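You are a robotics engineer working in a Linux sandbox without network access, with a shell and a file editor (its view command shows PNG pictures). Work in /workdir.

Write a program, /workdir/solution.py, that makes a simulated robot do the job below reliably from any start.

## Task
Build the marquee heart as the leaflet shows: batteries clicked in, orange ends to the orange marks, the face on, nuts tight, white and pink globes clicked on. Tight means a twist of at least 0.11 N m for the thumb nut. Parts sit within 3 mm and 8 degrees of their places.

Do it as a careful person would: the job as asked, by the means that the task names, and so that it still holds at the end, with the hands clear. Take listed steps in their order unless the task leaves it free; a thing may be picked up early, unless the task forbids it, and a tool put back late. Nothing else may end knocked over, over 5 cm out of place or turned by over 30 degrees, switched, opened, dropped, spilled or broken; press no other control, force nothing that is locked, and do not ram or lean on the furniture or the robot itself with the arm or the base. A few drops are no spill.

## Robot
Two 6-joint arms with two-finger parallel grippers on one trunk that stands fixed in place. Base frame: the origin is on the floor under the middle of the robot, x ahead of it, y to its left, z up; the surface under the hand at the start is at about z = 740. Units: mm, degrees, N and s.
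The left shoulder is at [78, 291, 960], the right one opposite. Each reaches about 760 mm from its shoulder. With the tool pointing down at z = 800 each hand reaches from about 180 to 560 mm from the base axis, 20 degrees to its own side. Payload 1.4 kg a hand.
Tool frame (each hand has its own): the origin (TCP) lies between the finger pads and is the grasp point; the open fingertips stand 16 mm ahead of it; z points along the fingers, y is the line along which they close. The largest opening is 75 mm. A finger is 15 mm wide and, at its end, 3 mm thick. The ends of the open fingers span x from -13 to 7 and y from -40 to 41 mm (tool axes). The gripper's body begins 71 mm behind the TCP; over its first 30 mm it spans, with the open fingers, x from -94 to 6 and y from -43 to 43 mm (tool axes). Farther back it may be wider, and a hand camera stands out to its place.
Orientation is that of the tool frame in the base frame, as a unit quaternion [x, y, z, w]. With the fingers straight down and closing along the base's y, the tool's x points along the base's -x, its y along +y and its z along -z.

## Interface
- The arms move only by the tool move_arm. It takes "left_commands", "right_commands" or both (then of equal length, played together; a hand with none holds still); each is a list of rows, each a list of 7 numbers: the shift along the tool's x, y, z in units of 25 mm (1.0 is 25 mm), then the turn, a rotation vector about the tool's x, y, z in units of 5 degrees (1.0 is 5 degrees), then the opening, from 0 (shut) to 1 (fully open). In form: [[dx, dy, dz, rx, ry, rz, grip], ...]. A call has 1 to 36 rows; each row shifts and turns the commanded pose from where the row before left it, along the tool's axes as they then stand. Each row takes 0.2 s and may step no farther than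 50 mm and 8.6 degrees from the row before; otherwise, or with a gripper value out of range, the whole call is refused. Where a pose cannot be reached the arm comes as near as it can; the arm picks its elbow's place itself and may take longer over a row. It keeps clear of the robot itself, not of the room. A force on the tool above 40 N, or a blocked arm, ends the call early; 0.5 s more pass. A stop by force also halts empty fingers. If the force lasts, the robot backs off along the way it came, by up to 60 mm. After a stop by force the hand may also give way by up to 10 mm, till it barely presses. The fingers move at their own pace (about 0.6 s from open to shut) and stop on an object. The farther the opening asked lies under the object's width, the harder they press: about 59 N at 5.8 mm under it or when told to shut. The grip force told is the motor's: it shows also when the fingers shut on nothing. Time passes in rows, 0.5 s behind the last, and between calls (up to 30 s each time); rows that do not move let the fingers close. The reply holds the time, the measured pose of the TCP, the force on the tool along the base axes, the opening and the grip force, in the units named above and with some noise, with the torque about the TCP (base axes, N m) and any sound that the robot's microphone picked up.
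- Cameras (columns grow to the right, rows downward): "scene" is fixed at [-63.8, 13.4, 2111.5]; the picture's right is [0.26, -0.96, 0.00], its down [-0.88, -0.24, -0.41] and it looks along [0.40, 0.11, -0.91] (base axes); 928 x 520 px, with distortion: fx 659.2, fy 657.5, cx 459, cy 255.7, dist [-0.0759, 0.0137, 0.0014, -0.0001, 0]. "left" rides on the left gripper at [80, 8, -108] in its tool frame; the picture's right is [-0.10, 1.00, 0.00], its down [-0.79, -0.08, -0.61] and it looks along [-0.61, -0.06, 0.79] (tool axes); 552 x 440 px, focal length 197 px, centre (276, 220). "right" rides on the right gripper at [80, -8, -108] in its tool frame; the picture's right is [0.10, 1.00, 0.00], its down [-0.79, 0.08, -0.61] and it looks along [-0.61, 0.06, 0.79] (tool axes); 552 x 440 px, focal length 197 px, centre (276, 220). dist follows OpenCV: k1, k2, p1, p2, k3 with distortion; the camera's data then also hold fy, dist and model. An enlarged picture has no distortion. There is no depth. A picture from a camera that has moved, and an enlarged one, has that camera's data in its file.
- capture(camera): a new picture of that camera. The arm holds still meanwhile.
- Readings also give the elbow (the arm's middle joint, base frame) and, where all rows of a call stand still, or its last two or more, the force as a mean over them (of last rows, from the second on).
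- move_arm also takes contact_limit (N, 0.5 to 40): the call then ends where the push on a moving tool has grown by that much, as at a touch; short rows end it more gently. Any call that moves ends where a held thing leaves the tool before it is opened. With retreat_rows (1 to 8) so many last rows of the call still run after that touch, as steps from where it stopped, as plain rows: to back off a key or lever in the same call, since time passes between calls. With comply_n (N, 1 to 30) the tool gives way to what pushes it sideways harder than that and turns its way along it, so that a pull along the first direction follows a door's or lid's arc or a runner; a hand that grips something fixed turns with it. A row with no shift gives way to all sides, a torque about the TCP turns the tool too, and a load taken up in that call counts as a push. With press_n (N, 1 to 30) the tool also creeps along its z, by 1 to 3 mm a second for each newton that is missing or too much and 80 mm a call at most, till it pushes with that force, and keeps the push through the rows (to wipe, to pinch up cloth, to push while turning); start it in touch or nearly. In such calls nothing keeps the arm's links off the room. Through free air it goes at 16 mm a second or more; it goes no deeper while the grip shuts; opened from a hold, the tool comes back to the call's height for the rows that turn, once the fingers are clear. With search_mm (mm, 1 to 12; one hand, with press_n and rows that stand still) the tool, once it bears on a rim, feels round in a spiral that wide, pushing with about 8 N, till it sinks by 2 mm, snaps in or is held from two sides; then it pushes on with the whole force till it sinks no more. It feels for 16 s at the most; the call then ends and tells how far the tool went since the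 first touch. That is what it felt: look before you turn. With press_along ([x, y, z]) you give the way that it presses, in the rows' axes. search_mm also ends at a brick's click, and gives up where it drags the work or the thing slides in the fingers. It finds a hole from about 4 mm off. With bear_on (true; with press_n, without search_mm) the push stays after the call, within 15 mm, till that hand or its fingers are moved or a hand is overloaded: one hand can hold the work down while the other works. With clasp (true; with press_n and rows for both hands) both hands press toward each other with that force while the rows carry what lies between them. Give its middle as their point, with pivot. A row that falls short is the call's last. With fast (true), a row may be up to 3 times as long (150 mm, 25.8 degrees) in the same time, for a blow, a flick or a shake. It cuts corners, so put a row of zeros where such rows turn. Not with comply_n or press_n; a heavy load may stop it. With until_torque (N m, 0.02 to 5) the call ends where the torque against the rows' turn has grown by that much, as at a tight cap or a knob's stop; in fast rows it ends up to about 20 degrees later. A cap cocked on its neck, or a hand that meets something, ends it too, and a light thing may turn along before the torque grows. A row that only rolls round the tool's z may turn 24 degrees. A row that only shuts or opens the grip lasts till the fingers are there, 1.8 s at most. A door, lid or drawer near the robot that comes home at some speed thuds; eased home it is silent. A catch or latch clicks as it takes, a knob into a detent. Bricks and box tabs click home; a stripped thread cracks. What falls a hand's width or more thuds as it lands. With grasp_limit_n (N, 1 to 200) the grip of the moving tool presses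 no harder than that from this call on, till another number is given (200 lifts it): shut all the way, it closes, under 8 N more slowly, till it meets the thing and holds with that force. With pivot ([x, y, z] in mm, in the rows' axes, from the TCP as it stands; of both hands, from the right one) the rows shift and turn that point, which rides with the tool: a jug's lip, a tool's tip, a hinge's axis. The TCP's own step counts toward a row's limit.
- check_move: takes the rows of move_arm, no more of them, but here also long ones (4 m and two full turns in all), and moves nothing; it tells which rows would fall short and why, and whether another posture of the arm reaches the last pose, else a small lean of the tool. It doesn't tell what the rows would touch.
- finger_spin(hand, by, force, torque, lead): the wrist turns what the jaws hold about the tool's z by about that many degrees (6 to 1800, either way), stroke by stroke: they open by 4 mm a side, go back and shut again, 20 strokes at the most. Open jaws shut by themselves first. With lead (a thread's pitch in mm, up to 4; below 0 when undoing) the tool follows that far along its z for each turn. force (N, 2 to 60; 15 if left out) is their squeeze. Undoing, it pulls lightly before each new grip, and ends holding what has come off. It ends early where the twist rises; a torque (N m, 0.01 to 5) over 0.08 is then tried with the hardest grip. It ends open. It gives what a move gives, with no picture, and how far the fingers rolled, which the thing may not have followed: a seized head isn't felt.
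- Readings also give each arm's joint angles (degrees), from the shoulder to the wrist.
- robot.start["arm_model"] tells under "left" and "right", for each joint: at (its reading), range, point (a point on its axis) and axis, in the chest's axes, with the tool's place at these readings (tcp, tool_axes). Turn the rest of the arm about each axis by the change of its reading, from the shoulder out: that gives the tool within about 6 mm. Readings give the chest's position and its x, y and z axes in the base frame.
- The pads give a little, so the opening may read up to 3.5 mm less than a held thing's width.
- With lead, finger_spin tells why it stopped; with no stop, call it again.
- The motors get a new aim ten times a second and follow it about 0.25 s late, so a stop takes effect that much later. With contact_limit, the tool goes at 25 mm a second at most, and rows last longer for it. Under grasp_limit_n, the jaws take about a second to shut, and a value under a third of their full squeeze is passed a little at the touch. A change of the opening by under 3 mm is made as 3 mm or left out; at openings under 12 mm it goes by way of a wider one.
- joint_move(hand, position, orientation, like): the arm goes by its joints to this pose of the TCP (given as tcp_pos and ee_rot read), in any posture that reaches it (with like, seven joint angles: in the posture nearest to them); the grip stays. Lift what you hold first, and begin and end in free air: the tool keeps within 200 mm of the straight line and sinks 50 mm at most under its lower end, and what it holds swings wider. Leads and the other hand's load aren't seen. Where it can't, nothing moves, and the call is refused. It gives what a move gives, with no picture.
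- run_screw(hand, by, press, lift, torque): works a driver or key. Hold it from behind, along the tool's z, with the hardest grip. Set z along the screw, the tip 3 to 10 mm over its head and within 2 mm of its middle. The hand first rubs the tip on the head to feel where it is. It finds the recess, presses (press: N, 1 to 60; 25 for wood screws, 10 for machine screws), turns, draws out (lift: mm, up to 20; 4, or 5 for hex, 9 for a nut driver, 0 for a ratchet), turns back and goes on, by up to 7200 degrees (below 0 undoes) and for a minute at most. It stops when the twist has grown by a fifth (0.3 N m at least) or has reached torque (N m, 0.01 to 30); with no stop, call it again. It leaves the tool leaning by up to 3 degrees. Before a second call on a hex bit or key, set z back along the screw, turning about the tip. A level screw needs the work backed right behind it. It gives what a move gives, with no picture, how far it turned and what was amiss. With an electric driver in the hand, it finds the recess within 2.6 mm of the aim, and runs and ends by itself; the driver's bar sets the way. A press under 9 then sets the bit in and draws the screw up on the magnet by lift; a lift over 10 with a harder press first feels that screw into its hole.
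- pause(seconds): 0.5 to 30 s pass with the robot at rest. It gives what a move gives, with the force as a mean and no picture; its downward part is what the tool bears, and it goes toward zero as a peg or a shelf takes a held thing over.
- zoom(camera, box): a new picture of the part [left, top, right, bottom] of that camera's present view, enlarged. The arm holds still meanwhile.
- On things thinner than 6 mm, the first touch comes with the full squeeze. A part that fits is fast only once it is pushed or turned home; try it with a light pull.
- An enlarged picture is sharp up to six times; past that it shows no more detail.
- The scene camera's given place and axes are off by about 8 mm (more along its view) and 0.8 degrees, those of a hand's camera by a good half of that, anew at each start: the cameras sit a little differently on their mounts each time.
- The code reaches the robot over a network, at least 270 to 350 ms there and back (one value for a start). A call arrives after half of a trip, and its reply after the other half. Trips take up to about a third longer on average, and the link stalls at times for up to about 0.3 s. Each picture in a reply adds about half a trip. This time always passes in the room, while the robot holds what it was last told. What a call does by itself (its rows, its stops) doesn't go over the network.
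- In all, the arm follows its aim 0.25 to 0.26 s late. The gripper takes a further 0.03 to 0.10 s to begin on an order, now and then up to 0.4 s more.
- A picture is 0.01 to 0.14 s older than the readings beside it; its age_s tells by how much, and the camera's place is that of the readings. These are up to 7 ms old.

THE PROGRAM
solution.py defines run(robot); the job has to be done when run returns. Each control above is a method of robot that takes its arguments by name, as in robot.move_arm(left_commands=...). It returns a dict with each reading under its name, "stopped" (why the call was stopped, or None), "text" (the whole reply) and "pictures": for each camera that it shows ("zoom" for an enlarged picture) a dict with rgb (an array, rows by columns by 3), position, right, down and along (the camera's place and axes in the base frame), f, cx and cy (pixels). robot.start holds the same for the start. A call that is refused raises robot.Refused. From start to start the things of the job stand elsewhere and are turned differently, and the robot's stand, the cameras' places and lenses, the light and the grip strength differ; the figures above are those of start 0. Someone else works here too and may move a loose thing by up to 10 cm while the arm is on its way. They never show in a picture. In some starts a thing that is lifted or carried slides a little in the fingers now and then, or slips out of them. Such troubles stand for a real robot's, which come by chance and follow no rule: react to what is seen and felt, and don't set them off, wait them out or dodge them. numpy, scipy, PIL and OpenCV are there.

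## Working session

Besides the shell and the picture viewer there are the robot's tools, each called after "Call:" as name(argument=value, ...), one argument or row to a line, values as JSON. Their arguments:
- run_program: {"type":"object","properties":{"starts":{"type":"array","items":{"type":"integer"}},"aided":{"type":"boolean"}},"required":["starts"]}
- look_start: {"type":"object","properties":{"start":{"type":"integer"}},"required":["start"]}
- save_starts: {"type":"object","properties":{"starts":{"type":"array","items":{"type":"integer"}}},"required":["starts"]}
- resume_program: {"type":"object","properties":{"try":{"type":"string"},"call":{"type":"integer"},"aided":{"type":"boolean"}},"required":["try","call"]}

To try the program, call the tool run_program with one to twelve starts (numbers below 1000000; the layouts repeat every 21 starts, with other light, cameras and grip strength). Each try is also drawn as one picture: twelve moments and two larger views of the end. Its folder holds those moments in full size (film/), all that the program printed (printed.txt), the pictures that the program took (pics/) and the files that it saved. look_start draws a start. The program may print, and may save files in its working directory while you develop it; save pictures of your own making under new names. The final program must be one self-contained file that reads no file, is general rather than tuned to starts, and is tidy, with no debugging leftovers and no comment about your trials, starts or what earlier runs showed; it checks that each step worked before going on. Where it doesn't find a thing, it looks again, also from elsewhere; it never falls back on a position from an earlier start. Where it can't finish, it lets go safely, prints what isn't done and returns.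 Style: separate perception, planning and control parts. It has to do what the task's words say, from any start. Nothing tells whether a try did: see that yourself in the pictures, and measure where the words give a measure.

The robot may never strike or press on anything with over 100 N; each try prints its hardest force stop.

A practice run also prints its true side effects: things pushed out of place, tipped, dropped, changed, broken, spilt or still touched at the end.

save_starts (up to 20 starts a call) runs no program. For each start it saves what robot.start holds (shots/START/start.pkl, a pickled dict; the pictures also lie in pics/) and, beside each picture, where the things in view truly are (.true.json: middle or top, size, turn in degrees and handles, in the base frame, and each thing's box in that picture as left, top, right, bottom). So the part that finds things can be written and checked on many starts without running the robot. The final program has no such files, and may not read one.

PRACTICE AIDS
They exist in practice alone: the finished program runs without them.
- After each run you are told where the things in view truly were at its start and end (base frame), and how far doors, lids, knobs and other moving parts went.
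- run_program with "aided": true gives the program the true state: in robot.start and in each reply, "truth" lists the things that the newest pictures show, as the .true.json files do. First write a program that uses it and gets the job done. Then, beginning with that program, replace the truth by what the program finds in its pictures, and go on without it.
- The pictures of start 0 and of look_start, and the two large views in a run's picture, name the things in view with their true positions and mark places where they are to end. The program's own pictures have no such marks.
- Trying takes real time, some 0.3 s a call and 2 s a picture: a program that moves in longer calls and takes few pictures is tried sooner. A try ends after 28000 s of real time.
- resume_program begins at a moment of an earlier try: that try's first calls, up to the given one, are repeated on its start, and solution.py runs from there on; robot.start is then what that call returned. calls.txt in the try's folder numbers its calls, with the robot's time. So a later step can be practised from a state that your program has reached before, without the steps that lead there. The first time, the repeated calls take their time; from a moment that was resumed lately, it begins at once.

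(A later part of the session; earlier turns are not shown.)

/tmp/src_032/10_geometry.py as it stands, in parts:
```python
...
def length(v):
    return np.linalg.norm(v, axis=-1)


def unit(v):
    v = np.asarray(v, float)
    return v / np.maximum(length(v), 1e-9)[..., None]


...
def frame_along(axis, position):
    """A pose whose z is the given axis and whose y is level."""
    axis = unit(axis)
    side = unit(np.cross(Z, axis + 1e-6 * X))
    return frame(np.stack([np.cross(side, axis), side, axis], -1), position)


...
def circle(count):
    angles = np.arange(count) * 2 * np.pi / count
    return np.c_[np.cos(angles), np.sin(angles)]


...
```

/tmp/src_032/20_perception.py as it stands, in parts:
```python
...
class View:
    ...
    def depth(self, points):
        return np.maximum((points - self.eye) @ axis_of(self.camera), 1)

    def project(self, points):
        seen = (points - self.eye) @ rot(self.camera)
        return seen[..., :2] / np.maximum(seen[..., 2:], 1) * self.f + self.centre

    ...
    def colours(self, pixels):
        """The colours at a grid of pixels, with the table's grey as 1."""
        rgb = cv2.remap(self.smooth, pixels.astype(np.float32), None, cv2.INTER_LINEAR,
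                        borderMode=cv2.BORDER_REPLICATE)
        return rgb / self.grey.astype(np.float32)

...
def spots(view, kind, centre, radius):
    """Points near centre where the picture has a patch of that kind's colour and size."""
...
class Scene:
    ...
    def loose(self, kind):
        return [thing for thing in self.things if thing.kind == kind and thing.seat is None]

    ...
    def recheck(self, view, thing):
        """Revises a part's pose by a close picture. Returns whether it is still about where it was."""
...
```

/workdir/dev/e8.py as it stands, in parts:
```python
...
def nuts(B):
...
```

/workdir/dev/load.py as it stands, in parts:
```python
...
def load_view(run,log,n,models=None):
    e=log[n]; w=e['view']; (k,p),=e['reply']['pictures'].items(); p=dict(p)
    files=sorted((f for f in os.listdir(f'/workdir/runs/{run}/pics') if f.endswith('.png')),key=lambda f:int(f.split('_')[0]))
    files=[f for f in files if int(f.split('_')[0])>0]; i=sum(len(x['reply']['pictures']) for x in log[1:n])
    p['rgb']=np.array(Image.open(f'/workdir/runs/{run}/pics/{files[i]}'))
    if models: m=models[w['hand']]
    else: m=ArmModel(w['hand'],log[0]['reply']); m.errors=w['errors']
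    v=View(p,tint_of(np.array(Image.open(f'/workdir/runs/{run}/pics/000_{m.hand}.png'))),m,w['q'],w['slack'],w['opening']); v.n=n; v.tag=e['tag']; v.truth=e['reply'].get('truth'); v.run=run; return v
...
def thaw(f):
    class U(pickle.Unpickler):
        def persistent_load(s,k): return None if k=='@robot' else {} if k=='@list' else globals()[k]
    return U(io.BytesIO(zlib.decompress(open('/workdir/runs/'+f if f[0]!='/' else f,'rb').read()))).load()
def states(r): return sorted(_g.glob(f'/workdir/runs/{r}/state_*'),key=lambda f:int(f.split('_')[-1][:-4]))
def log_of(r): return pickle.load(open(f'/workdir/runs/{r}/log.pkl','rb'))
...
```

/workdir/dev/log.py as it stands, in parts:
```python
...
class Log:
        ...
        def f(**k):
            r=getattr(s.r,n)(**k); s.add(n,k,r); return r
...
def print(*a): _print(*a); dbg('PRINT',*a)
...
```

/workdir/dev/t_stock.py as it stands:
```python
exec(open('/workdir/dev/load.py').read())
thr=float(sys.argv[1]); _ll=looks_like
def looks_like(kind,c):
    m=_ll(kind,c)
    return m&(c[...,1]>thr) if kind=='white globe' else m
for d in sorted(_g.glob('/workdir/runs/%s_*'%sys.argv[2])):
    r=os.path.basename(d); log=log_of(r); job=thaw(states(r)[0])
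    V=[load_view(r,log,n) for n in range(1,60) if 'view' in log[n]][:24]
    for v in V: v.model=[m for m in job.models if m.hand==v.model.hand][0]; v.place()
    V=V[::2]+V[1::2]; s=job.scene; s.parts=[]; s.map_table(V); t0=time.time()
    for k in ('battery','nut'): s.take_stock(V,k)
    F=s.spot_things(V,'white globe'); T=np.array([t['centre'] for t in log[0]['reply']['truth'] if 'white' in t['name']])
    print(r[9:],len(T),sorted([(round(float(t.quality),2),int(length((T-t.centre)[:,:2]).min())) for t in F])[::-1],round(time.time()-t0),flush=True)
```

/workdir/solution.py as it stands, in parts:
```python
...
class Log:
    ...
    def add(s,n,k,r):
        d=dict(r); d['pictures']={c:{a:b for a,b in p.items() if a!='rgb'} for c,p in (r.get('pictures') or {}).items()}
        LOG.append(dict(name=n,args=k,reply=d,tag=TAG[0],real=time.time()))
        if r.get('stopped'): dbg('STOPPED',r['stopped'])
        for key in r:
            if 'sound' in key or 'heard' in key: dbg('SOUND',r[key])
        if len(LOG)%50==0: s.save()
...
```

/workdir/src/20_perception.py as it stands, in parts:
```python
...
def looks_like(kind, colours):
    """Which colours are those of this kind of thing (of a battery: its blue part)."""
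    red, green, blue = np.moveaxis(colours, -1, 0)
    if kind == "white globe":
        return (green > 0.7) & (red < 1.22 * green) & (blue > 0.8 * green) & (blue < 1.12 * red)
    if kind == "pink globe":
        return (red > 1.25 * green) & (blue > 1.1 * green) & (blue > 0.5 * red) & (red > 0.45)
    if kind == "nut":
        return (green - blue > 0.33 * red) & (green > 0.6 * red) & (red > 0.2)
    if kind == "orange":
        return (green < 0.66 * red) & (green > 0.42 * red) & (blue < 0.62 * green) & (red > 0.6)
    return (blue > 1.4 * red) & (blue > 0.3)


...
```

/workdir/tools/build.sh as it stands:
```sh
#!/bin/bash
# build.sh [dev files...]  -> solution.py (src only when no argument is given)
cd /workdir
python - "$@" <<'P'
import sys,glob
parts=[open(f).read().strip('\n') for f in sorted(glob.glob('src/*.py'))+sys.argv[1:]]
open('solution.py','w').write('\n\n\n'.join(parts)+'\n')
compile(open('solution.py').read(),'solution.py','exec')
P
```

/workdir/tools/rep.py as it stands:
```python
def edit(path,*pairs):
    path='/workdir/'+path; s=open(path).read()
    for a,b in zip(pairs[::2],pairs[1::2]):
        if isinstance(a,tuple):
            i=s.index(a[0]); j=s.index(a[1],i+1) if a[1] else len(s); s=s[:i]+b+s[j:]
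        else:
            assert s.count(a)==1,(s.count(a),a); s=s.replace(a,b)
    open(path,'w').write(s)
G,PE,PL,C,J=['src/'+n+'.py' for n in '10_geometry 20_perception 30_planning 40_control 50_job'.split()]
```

View /tmp/m.png

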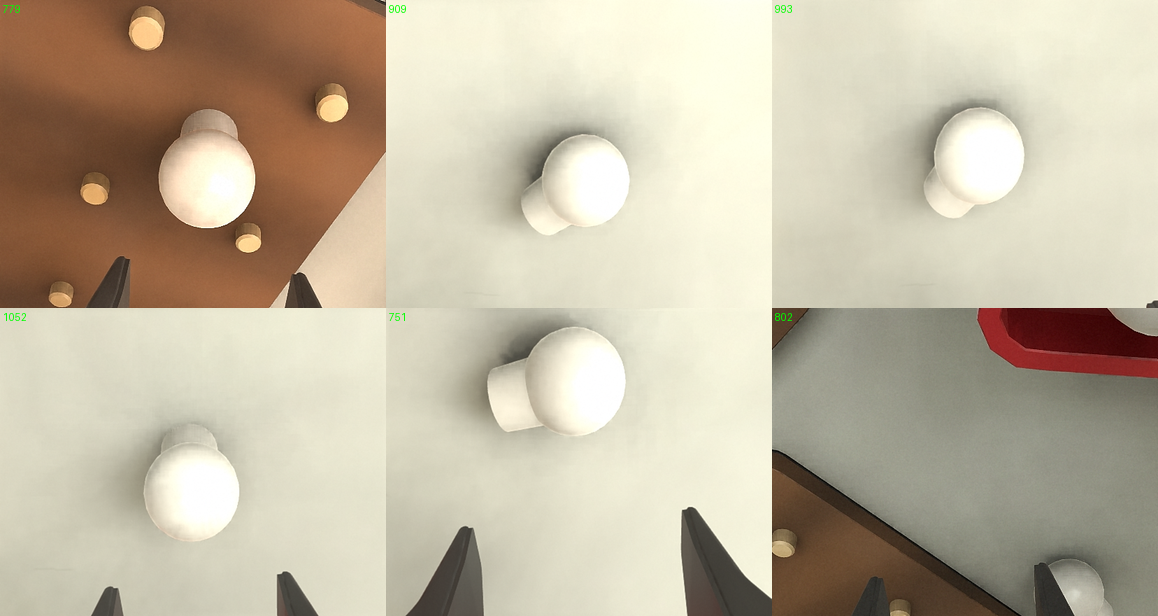

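```bash
cd /workdir && cat > /tmp/t.py <<'E'
exec(open('/workdir/dev/load.py').read())
for r,n,c,ax in (('956',779,[433.8,-211.7,768.8],[0,0,1]),('956',909,[381.1,307.5,753.8],[-0.78,0.54,0.32]),('956',993,[388,302.6,755.3],[0.68,-0.53,0.51]),('956',1052,[398.5,327.6,760.1],[0,0,1])):
    r='034_start'+r; log=log_of(r); f=[f for f in states(r) if int(f.split('_')[-1][:-4])<=n][-1]; sc=thaw(f).scene
    v=load_view(r,log,n); c=np.array(c,float)
    t=min(sc.loose('white globe'),key=lambda t:length(t.centre-c)); t.views={}; t.pose=frame_along(unit(np.array(ax,float)),c)
    col=v.colours(v.project(t.centre)[None,None]+circle(4)[None]*5.5*v.f/v.depth(t.centre)).mean((0,1))
    print(r,n,'grey',v.grey,col,round(col[2]/col[0],2),'spots',spots(v,t.kind,t.centre,24),sc.recheck(v,t),t.centre,t.axis,t.quality)
E
python /tmp/t.py; python - <<'E'
import sys; sys.path.insert(0,'/workdir/tools')
from rep import *
edit(PE,'''        return (green > 0.7) & (red < 1.22 * green) & (blue > 0.8 * green) & (blue < 1.12 * red)
''','''        bluish = (blue > 1.12 * red) & (red < 0.95)  # brighter than that, the red may be blown out
        return (green > 0.7) & (red < 1.22 * green) & (blue > 0.8 * green) & ~bluish
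''')
E
python /tmp/t.py; OMP_NUM_THREADS=1 python dev/t_stock.py 0 034
```

```text
034_start956 779 grey [229. 206. 177.] [1.11 1.21 1.28] 1.16 spots [] False [ 433.8 -211.7  768.8] [0. 0. 1.] 0.8913043478260869
034_start956 909 grey [244. 240. 217.] [1.04 1.05 1.14] 1.09 spots [] False [381.1 307.5 753.8] [-0.78  0.54  0.32] 0.9523809523809523
034_start956 993 grey [226. 223. 201.] [1.08 1.07 1.11] 1.03 spots [] False [388.  302.6 755.3] [ 0.68 -0.53  0.51] 0.9523809523809523
034_start956 1052 grey [222. 219. 198.] [1.15 1.16 1.26] 1.09 spots [array([392.5, 324.6, 760.1])] False [398.5 327.6 760.1] [0. 0. 1.] 0.9523809523809523
034_start956 779 grey [229. 206. 177.] [1.11 1.21 1.28] 1.16 spots [array([ 435.3, -210.2,  768.8])] True [ 433.99 -211.4   768.35] [-0.01  0.    1.  ] 1.0
034_start956 909 grey [244. 240. 217.] [1.04 1.05 1.14] 1.09 spots [array([379.6, 307.5, 753.8])] True [381.85 307.84 752.81] [-0.8   0.54  0.27] 0.9745711111815787
034_start956 993 grey [226. 223. 201.] [1.08 1.07 1.11] 1.03 spots [array([377.5, 308.6, 755.3])] True [381.91 307.51 752.66] [-0.8   0.54  0.27] 0.9997607998549938
034_start956 1052 grey [222. 219. 198.] [1.15 1.16 1.26] 1.09 spots [array([398.5, 327.6, 760.1])] True [398.71 327.16 759.31] [-0.01 -0.    1.  ] 0.8682978151580402
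15 6 [(0.95, 6), (0.94, 2), (0.92, 3), (0.89, 3), (0.85, 2), (0.82, 2), (0.72, 326), (0.56, 282)] 10
5006 6 [(0.95, 4), (0.95, 2), (0.93, 5), (0.93, 2), (0.91, 3), (0.89, 5)] 9
5008 6 [(0.95, 5), (0.91, 10), (0.9, 11), (0.78, 3), (0.73, 3), (0.6, 222), (0.53, 186), (0.52, 1)] 9
5019 6 [(0.94, 15), (0.88, 13), (0.88, 13), (0.84, 15), (0.77, 11), (0.73, 7)] 9
5038 6 [(1.0, 5), (0.96, 2), (0.94, 4), (0.79, 6), (0.76, 4), (0.62, 6)] 9
840 6 [(0.97, 15), (0.88, 13), (0.8, 13), (0.79, 14), (0.78, 8), (0.72, 11), (0.56, 99), (0.51, 42)] 9
946 6 [(0.99, 13), (0.97, 11), (0.96, 16), (0.96, 7), (0.92, 11), (0.87, 16)] 9
948 6 [(1.0, 8), (1.0, 4), (0.98, 8), (0.95, 4), (0.88, 2), (0.53, 2)] 8
952 6 [(0.99, 7), (0.96, 7), (0.92, 6), (0.88, 4), (0.81, 11), (0.76, 7), (0.6, 226), (0.52, 246)] 10
956 6 [(0.97, 7), (0.97, 7), (0.89, 3), (0.86, 2), (0.81, 6), (0.81, 2)] 9
958 6 [(0.98, 7), (0.97, 8), (0.95, 9), (0.93, 2), (0.82, 5), (0.81, 9), (0.61, 355), (0.59, 284), (0.58, 319)] 11
962 6 [(0.95, 4), (0.94, 8), (0.94, 3), (0.94, 2), (0.89, 7), (0.78, 9), (0.54, 40)] 10
```

```bash
cd /workdir; cat > tools/endtruth.py <<'E'
import sys,glob,pickle,numpy as np
for b in sys.argv[1:]:
  for d in sorted(glob.glob(f'/workdir/runs/{b}_*')):
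    log=pickle.load(open(d+'/log.pkl','rb')); nuts={}; bats={}; box=None
    for e in log:
        T=e['reply'].get('truth') or []
        bx=[t for t in T if 'back box' in t['name']]
        if bx: box=bx[0]
        if not box or not bx: continue
        a=np.radians(box['yaw']); R=np.array([[np.cos(a),np.sin(a)],[-np.sin(a),np.cos(a)]])
        for t in T:
            p=R@(np.array(t['centre'][:2])-box['centre'][:2])
            if np.hypot(*p)>90: continue
            if 'nut' in t['name'] and t['centre'][2]<790: nuts[int(np.round(p[0]/50))]=(t['centre'][2],t['tilt'])
            if 'battery' in t['name'] and t['centre'][2]<760: bats[int(p[1]>12)]=(t['centre'][2],t['tilt'],int((t['yaw']-box['yaw']+90)%360-90),p.round().tolist())
    print(d.split('_start')[1],nuts,bats)
E
python tools/endtruth.py 031 034
```

```text
840 {} {0: (755.0, 19, 1, [-0.0, -6.0]), 1: (754.0, 1, 1, [-0.0, 30.0])}
844 {} {0: (754.0, 20, 0, [1.0, -6.0]), 1: (754.0, 3, 0, [0.0, 30.0])}
845 {} {0: (754.0, 11, 0, [0.0, -6.0]), 1: (754.0, 8, 0, [0.0, 30.0])}
846 {} {0: (754.0, 11, 0, [-0.0, -6.0]), 1: (754.0, 2, 0, [0.0, 30.0])}
848 {} {0: (754.0, 11, 0, [-0.0, -6.0]), 1: (754.0, 11, 1, [-0.0, 30.0])}
849 {} {0: (754.0, 11, 1, [-0.0, -6.0]), 1: (754.0, 11, 0, [1.0, 30.0])}
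850 {} {0: (754.0, 11, 0, [-0.0, -6.0]), 1: (754.0, 10, 0, [-0.0, 30.0])}
852 {} {0: (754.0, 11, 0, [0.0, -5.0]), 1: (754.0, 8, 0, [0.0, 30.0])}
854 {} {0: (754.0, 11, 1, [-0.0, -6.0]), 1: (754.0, 5, 1, [0.0, 30.0])}
855 {} {0: (755.0, 21, 0, [0.0, -6.0]), 1: (754.0, 11, 1, [-0.0, 30.0])}
859 {} {0: (754.0, 11, 0, [-0.0, -6.0]), 1: (754.0, 9, 0, [0.0, 30.0])}
860 {} {0: (754.0, 11, 1, [0.0, -6.0]), 1: (754.0, 8, 1, [-1.0, 30.0])}
15 {} {0: (754.0, 11, 0, [-0.0, -6.0]), 1: (754.0, 0, -1, [0.0, 30.0])}
5006 {} {0: (754.0, 11, 1, [1.0, -6.0]), 1: (754.0, 11, 1, [0.0, 30.0])}
5008 {} {0: (754.0, 11, 0, [0.0, -6.0]), 1: (754.0, 1, 0, [0.0, 30.0])}
5019 {} {0: (754.0, 20, 0, [-0.0, -6.0]), 1: (754.0, 11, 1, [0.0, 30.0])}
5038 {} {0: (754.0, 11, 0, [-1.0, -6.0]), 1: (754.0, 11, 1, [-0.0, 30.0])}
840 {} {0: (754.0, 19, 1, [1.0, -6.0]), 1: (754.0, 11, 1, [0.0, 30.0])}
946 {} {0: (754.0, 11, 0, [0.0, -6.0]), 1: (754.0, 11, 0, [-0.0, 30.0])}
948 {} {0: (754.0, 11, 0, [-1.0, -6.0]), 1: (754.0, 11, 0, [-1.0, 30.0])}
952 {} {0: (754.0, 11, 0, [-0.0, -6.0]), 1: (754.0, 8, 0, [-1.0, 30.0])}
956 {} {0: (754.0, 11, 0, [-0.0, -6.0]), 1: (754.0, 3, 0, [0.0, 30.0])}
958 {} {0: (755.0, 11, 0, [-0.0, -6.0]), 1: (754.0, 10, 0, [0.0, 30.0])}
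962 {} {0: (754.0, 11, 0, [0.0, -6.0]), 1: (754.0, 8, 0, [0.0, 30.0])}
```

```bash
cd /workdir && tools/build.sh && cp -r src /tmp/src_035 && awk 'length>120' solution.py | wc -l && python - <<'E'
import ast,re,collections
s=open('/workdir/solution.py').read(); t=ast.parse(s)
defs=set()
for n in ast.walk(t):
    if isinstance(n,(ast.FunctionDef,ast.ClassDef)): defs.add(n.name)
    if isinstance(n,ast.Name) and isinstance(n.ctx,ast.Store): defs.add(n.id)
    if isinstance(n,ast.Attribute) and isinstance(n.ctx,ast.Store): defs.add(n.attr)
    if isinstance(n,ast.alias): defs.add((n.asname or n.name))
    if isinstance(n,ast.arg): defs.add(n.arg)
c=collections.Counter(re.findall(r'\w+',s))
print('unused:',[d for d in defs if c[d]<2])
print([w for w in ('truth','open(','pickle','dbg','start 0','trial','debug') if w in s])
E
cat src/10_geometry.py
```

```text
0
unused: []
[]
"""Builds the marquee heart: batteries, face, thumb nuts, white globes, pink globes.

Parts of this file: geometry and models, perception, planning, control, the job.
Lengths are in mm, angles in radians, and poses are 4 x 4 matrices in the base frame.
"""
from contextlib import suppress
from dataclasses import dataclass, field, replace
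from functools import cache
from itertools import product

import cv2
import numpy as np
from scipy import ndimage
from scipy.optimize import least_squares
from scipy.spatial.transform import Rotation

cv2.setNumThreads(1)

# ======================================================================================
# Geometry and models
# ======================================================================================

DEG = np.pi / 180
X, Y, Z = np.eye(3)
ORIGIN = np.zeros(3)
TABLE = 740.0
GRID_ORIGIN, GRID_SHAPE = np.array([60, -680]), (840, 1480)  # maps of the table: 1 mm cells, x by y
GRID = np.int16(np.stack(np.indices(GRID_SHAPE), -1) + GRID_ORIGIN)
WALL = 255  # on a map, this height stands for any height


def length(v):
    return np.linalg.norm(v, axis=-1)


def unit(v):
    v = np.asarray(v, float)
    return v / np.maximum(length(v), 1e-9)[..., None]


def turn(vector):
    """Rotation matrices of rotation vectors."""
    vector = np.asarray(vector, float)
    return Rotation.from_rotvec(vector.reshape(-1, 3)).as_matrix().reshape(*vector.shape[:-1], 3, 3)


def about(axis, angle):
    return turn(np.asarray(angle, float)[..., None] * axis)


def turn_vector(rotation):
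    return Rotation.from_matrix(rotation.reshape(-1, 3, 3)).as_rotvec().reshape(rotation.shape[:-1])


def angle_between(a, b):
    return np.arctan2(length(np.cross(a, b)), np.sum(a * b, -1))


def swing(a, b):
    """The shortest rotation that takes direction a to direction b."""
    return about(unit(np.cross(a, b)), angle_between(a, b))


def frame(rotation=np.eye(3), position=(0, 0, 0)):
    position = np.asarray(position, float)
    pose = np.zeros(np.broadcast_shapes(rotation.shape[:-2], position.shape[:-1]) + (4, 4))
    pose[..., :3, :3], pose[..., :3, 3], pose[..., 3, 3] = rotation, position, 1
    return pose


def frame_along(axis, position):
    """A pose whose z is the given axis and whose y is level."""
    axis = unit(axis)
    side = unit(np.cross(Z, axis + 1e-6 * X))
    return frame(np.stack([np.cross(side, axis), side, axis], -1), position)


def rot(pose):
    return pose[..., :3, :3]


def pos(pose):
    return pose[..., :3, 3]


def axis_of(pose):
    return pose[..., :3, 2]


def yaw_of(pose):
    return np.arctan2(pose[..., 1, 0], pose[..., 0, 0])


def inverse(pose):
    back = np.swapaxes(rot(pose), -1, -2)
    return frame(back, -(back @ pos(pose)[..., None])[..., 0])


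def shifted(pose, offset):
    return frame(rot(pose), pos(pose) + offset)


def nudged(pose, twist):
    """The pose shifted by twist[:3] and turned about its own origin by twist[3:]."""
    return frame(turn(twist[..., 3:]) @ rot(pose), pos(pose) + twist[..., :3])


def twist_between(start, end):
    return np.concatenate([pos(end) - pos(start),
                           turn_vector(rot(end) @ np.swapaxes(rot(start), -1, -2))], -1)


def alike(a, b, distance, degrees):
    """Whether two poses have nearly the same place and axis."""
    return length(pos(a) - pos(b)) < distance and angle_between(axis_of(a), axis_of(b)) < degrees * DEG


def carry(pose, points):
    """Points given in a pose's own frame (or in each of many poses), in the outer frame."""
    points = np.asarray(points, float)
    if points.ndim == 1:
        return rot(pose) @ points + pos(pose)
    return points @ np.swapaxes(rot(pose), -1, -2) + pos(pose)[..., None, :]


def at_height(xy, z):
    xy = np.asarray(xy, float)[..., :2]
    return np.concatenate([xy, np.broadcast_to(z, xy.shape[:-1])[..., None]], -1)


def on_map(layer, points):
    cells = np.round(np.asarray(points)[..., :2] - GRID_ORIGIN).astype(int)
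    return layer.ravel()[np.ravel_multi_index((cells[..., 0], cells[..., 1]), GRID_SHAPE, mode="clip")]


def body_height(x, y):
    """How high over the table the room is that the robot keeps free round its trunk, its shoulders and their beam."""
    upper = x < np.interp(abs(y), (190, 260, 360, 400), (160, 125, 125, 0))
    return np.select([upper, (x < 161) & (abs(y) < 434)], [235, 116])


def circle(count):
    angles = np.arange(count) * 2 * np.pi / count
    return np.c_[np.cos(angles), np.sin(angles)]


def lathe(*rings, centre=(0, 0), count=28):
    """Corner points of a convex solid of revolution with these (radius, z) rings."""
    return np.concatenate([at_height(circle(count) * r + centre, z) for r, z in rings])


def block(xs, ys, zs):
    return np.array(list(product(xs, ys, zs)), float)


def prism(corners, low, high):
    return np.r_[at_height(corners, low), at_height(corners, high)]


def mirrored(half):
    """Completes the right half of a heart figure, listed from the tip to the notch."""
    return np.array(half + [(-x, y) for x, y in half[::-1] if x > 0])


def along_polygon(corners, spacing):
    """Points along an anticlockwise polygon, with its outward normals."""
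    points, normals = [], []
    for a, b in zip(corners, np.roll(corners, -1, 0)):
        count = max(1, round(length(b - a) / spacing))
        points += [a + (b - a) * (i + 0.5) / count for i in range(count)]
        normals += [unit([b[1] - a[1], a[0] - b[0]])] * count
    return np.array(points), np.array(normals)


# The kit. Box and face have their origin in the middle of the underside and the tip toward -y.
LOBE = (52.06, 39.11) + 65.94 * circle(24)[np.arange(-3, 10)]
OUTLINE = mirrored([(0.0, -109.2), (6.85, -106.46), *LOBE, (0.0, 78.75)])
POSTS = mirrored([(0.0, -74.35), (30.45, -41.54), (60.92, -8.72), (88.37, 26.21), (78.54, 67.23),
                  (36.98, 74.42), (0.0, 51.88)])
STUDS = np.array([(0.0, -33.0), (52.05, 33.05), (-52.05, 33.05)])
HOLDERS = np.array([(0.0, -8.0), (0.0, 27.8)])
BOX_WALL, BOX_FLOOR, BOX_HEIGHT = 3.8, 5.0, 26.8
FACE_WALL, FACE_PLATE, FACE_HEIGHT = 3.8, 4.0, 18.0
DECK = BOX_HEIGHT + FACE_PLATE
POST_RADIUS, POST_SHOULDER, POST_TIP_RADIUS, POST_TOP = 4.6, 36.8, 2.5, 39.3
LED_RADIUS, LED_TOP = 2.6, 39.8
STUD_RADIUS, STUD_TOP, THREAD_LENGTH, THREAD_PITCH = 3.0, 37.8, 5.0, 1.0
POST_HOLE, STUD_HOLE = 5.43, 3.56
HOLDER_FLOOR, HOLDER_TOP, HOLDER_GAP, HOLDER_END = 7.8, 18.8, 12.5, 29.0

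# Loose parts have their z along their axis: a globe's from the neck to the ball (origin in the
# middle of the ball), a nut's from the hub to the head (origin in the middle of the head), a
# battery's toward its orange end.
PARTS = {"battery": 2, "nut": 3, "white globe": 6, "pink globe": 6}
BALL, NECK_RADIUS, NECK_END = 12.58, 8.05, 19.45
NUT_RADIUS, NUT_HALF, NUT_BORE, HUB_RADIUS, HUB_END, COUNTERSINK = 10.4, 5.03, 3.3, 7.5, 10.05, 1.5
CELL_RADIUS, CELL_HALF, CELL_BAND = 6.93, 24.4, 9.0
BOARD_HEIGHT, PEG_HEIGHT = 8.0, 6.0

# The hand, in the tool frame.
FULL_OPENING = 75.0
TOOL_DOWN = np.diag([-1.0, 1.0, -1.0])


def finger_section(z):
    """A finger's least x and its thickness at this z."""
    return -4.5 - 0.85 * (16 - z), np.interp(z, (-54, -10, 16), (23, 7, 3))


def hand_solids(opening):
    """Corner points of the convex pieces of the hand that its own camera can see."""
    solids = [block((-94, 8), (-47, 47), (-63, -95)), block((-74, -14), (-30, 30), (-90, -150))]
    for side, span in product((-1, 1), ((16, -10), (-10, -54, -70))):
        corners = []
        for z in span:
            back, thick = finger_section(z)
            corners += product((back, 6), (side * opening / 2, side * (opening / 2 + thick)), [z])
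        solids.append(np.array(corners))
    return solids


class ArmModel:
    """Kinematics of one arm, with the errors of its readings and of its camera's mount.

    Joints: base, shoulder, elbow, wrist pitch, wrist yaw, roll.
    """

    LOW = np.array([-120, -88, 2, -88, -88, -118]) * DEG
    HIGH = np.array([120, 118, 175, 88, 88, 118]) * DEG
    BACKLASH = np.array([0.13, 0.01, 0.01, 0.02, 0.06, 0.01]) * DEG
    SAG = np.array([0, 0.06, 0.02, 0.47, 0.65, 0]) * DEG  # per N m of gravity
    STIFFNESS = np.array([75, 75, 75, 19, 11, 9.0])  # N m per radian
    LINKS = np.array([(20, 0, 0), (0, 0, 264), (-60, 0, 245), (0, 0, 74), (0, 0, 0), (44, 0, 166.3)])
    AXES = np.array([Z, Y, Y, Y, -X, Z])
    MASSES = ((1, 1.4, (0, 0, 132)), (2, 1.0, (-30, 0, 122)), (3, 0.47, (0, 0, 37)),
              (4, 1.1, (0, 0, 59)))  # link, kg, centre
    # Expected size of the errors: joint zeros, sag, the camera's shift and turn, the base's.
    SPREAD = np.r_[np.array([0.5, 1, 1, 3, 1.5, 3, 0.03, 0.06, 0.12, 0.3]) * DEG,
                   [7.0] * 3, [0.4 * DEG] * 3, 14, 6, 4, np.array([0.3, 1, 0.1]) * DEG]

    def __init__(self, hand, start):
        self.hand = hand
        self.sign = 1 if hand == "left" else -1
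        points = np.array(start["arm_model"][hand]["point"])
        self.nominal_base = frame(position=np.round(start["chest position"]) + at_height(points[0], points[1][2]))
        picture = start["pictures"][hand]
        self.home = np.array([25 * self.sign, -15, 108, 76, 0, 0]) * DEG  # out of the other arm's way
        self.errors = np.zeros(len(self.SPREAD))
        self.nominal_mount = inverse(self.read_pose(start)) @ camera_pose(picture)

    @property
    def base(self):
        return nudged(self.nominal_base, self.errors[16:22])

    @property
    def mount(self):
        return nudged(self.nominal_mount, self.errors[10:16])

    def chain(self, q, base):
        """Place and rotation of each link, and the pose of the tool."""
        place, rotation = np.broadcast_to(pos(base), q.shape[:-1] + (3,)), rot(base)
        turns = turn(q[..., None] * self.AXES)
        places, rotations = [], []
        for i, link in enumerate(self.LINKS):
            rotation = rotation @ turns[..., i, :, :]
            places.append(place)
            rotations.append(rotation)
            place = place + rotation @ link
        return np.stack(places, -2), np.stack(rotations, -3), frame(rotation, place)

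    def forward(self, q):
        return self.chain(q, self.base)[2]

    def jacobian(self, q, point):
        places, rotations, _ = self.chain(q, self.nominal_base)
        axes = (rotations @ self.AXES[..., None])[..., 0]
        return np.swapaxes(np.concatenate([np.cross(axes, point[..., None, :] - places), axes], -1), -1, -2)

    def overreach(self, q, point, wrench):
        """How far beyond their places the joints are commanded to put a force and a torque on a point."""
        torques = (wrench * np.repeat([1e-3, 1], 3))[..., None, :] @ self.jacobian(q, point)
        return torques[..., 0, :] * (1 / self.STIFFNESS + self.SAG)

    def solve(self, pose):
        """Joint angles for tool poses; toward those that are out of reach, the arm is all but stretched."""
        pose = inverse(self.base) @ pose
        wrist = carry(pose, -self.LINKS[5])
        heading = np.arctan2(wrist[..., 1], wrist[..., 0])
        local = about(Z, -heading) @ rot(pose)
        yaw = np.arcsin(np.clip(local[..., 1, 2], -1, 1))
        pitch = np.arctan2(local[..., 0, 2], local[..., 2, 2]) % (2 * np.pi)
        roll = np.arctan2(local[..., 1, 0], local[..., 1, 1])
        out = length(wrist[..., :2]) - self.LINKS[0, 0] - self.LINKS[3, 2] * np.sin(pitch)
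        up = wrist[..., 2] - self.LINKS[3, 2] * np.cos(pitch)
        upper, fore = length(self.LINKS[1:3])
        bend = np.arccos(np.clip((out ** 2 + up ** 2 - upper ** 2 - fore ** 2) / (2 * upper * fore), -1, 0.98))
        shoulder = np.arctan2(out, up) - np.arctan2(fore * np.sin(bend), upper + fore * np.cos(bend))
        elbow = bend - np.arctan2(self.LINKS[2, 0], self.LINKS[2, 2])
        return np.stack([heading, shoulder, elbow, pitch - shoulder - elbow, yaw, roll], -1)

    def leeway(self, pose):
        """Degrees left to the nearest joint limit or to the stretched arm; below 0 if out of reach."""
        q, zeros = self.solve(pose), self.errors[:6]
        room = np.minimum(q - self.LOW - zeros.clip(min=0), self.HIGH + zeros.clip(max=0) - q) / DEG
        room[..., 2] = np.minimum(room[..., 2], (q[..., 2] / DEG - 27) / 3)
        return room.min(-1)

    def deviation(self, q, slack):
        """True minus read joint angles. slack (-1 to 1) is the side of the backlash taken up."""
        places, rotations, _ = self.chain(q, self.base)
        axes = (rotations @ self.AXES[..., None])[..., 0]
        torque = np.zeros(q.shape)
        for link, mass, centre in self.MASSES:
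            lever = (places[..., link, :] + rotations[..., link, :, :] @ centre)[..., None, :] - places
            moment = lever[..., 0] * axes[..., 1] - lever[..., 1] * axes[..., 0]
            torque += 9.81e-3 * mass * moment * (np.arange(6) <= link)
        sag = self.SAG + np.r_[0, self.errors[6:10], 0]
        return self.errors[:6] + sag * torque - self.BACKLASH * slack

    def true_pose(self, q, slack):
        return self.forward(q + self.deviation(q, slack))

    def read_pose(self, reply):
        rotation = Rotation.from_quat(reply[self.hand + "_ee_rot"]).as_matrix()
        return frame(rotation, reply[self.hand + "_tcp_pos"])

    def read_joints(self, reply):
        """Joint angles from all the rounded readings together."""
        told = np.array(reply[self.hand + "_joint angles"])
        q = np.array([-self.sign * told[0], told[1], told[3], told[4],
                      self.sign * (told[5] - 90), -self.sign * told[6]]) * DEG
        places, _, tool = self.chain(q, self.nominal_base)
        elbow = self.jacobian(q, places[2])[:3] * (np.arange(6) < 2)
        slopes = np.r_[self.jacobian(q, pos(tool)), elbow, np.eye(6)]
        misses = np.r_[twist_between(tool, self.read_pose(reply)),
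                       reply[self.hand + "_elbow"] - places[2], np.zeros(6)]
        noise = np.repeat([0.1, 0.04 * DEG, 0.1, 0.04 * DEG, 0.04 * DEG], 3)
        return q + np.linalg.lstsq(slopes / noise[:, None], misses / noise, rcond=None)[0]


def camera_pose(picture):
    axes = np.array([picture["right"], picture["down"], picture["along"]], float).T
    return frame(Rotation.from_matrix(axes).as_matrix(), picture["position"])
```

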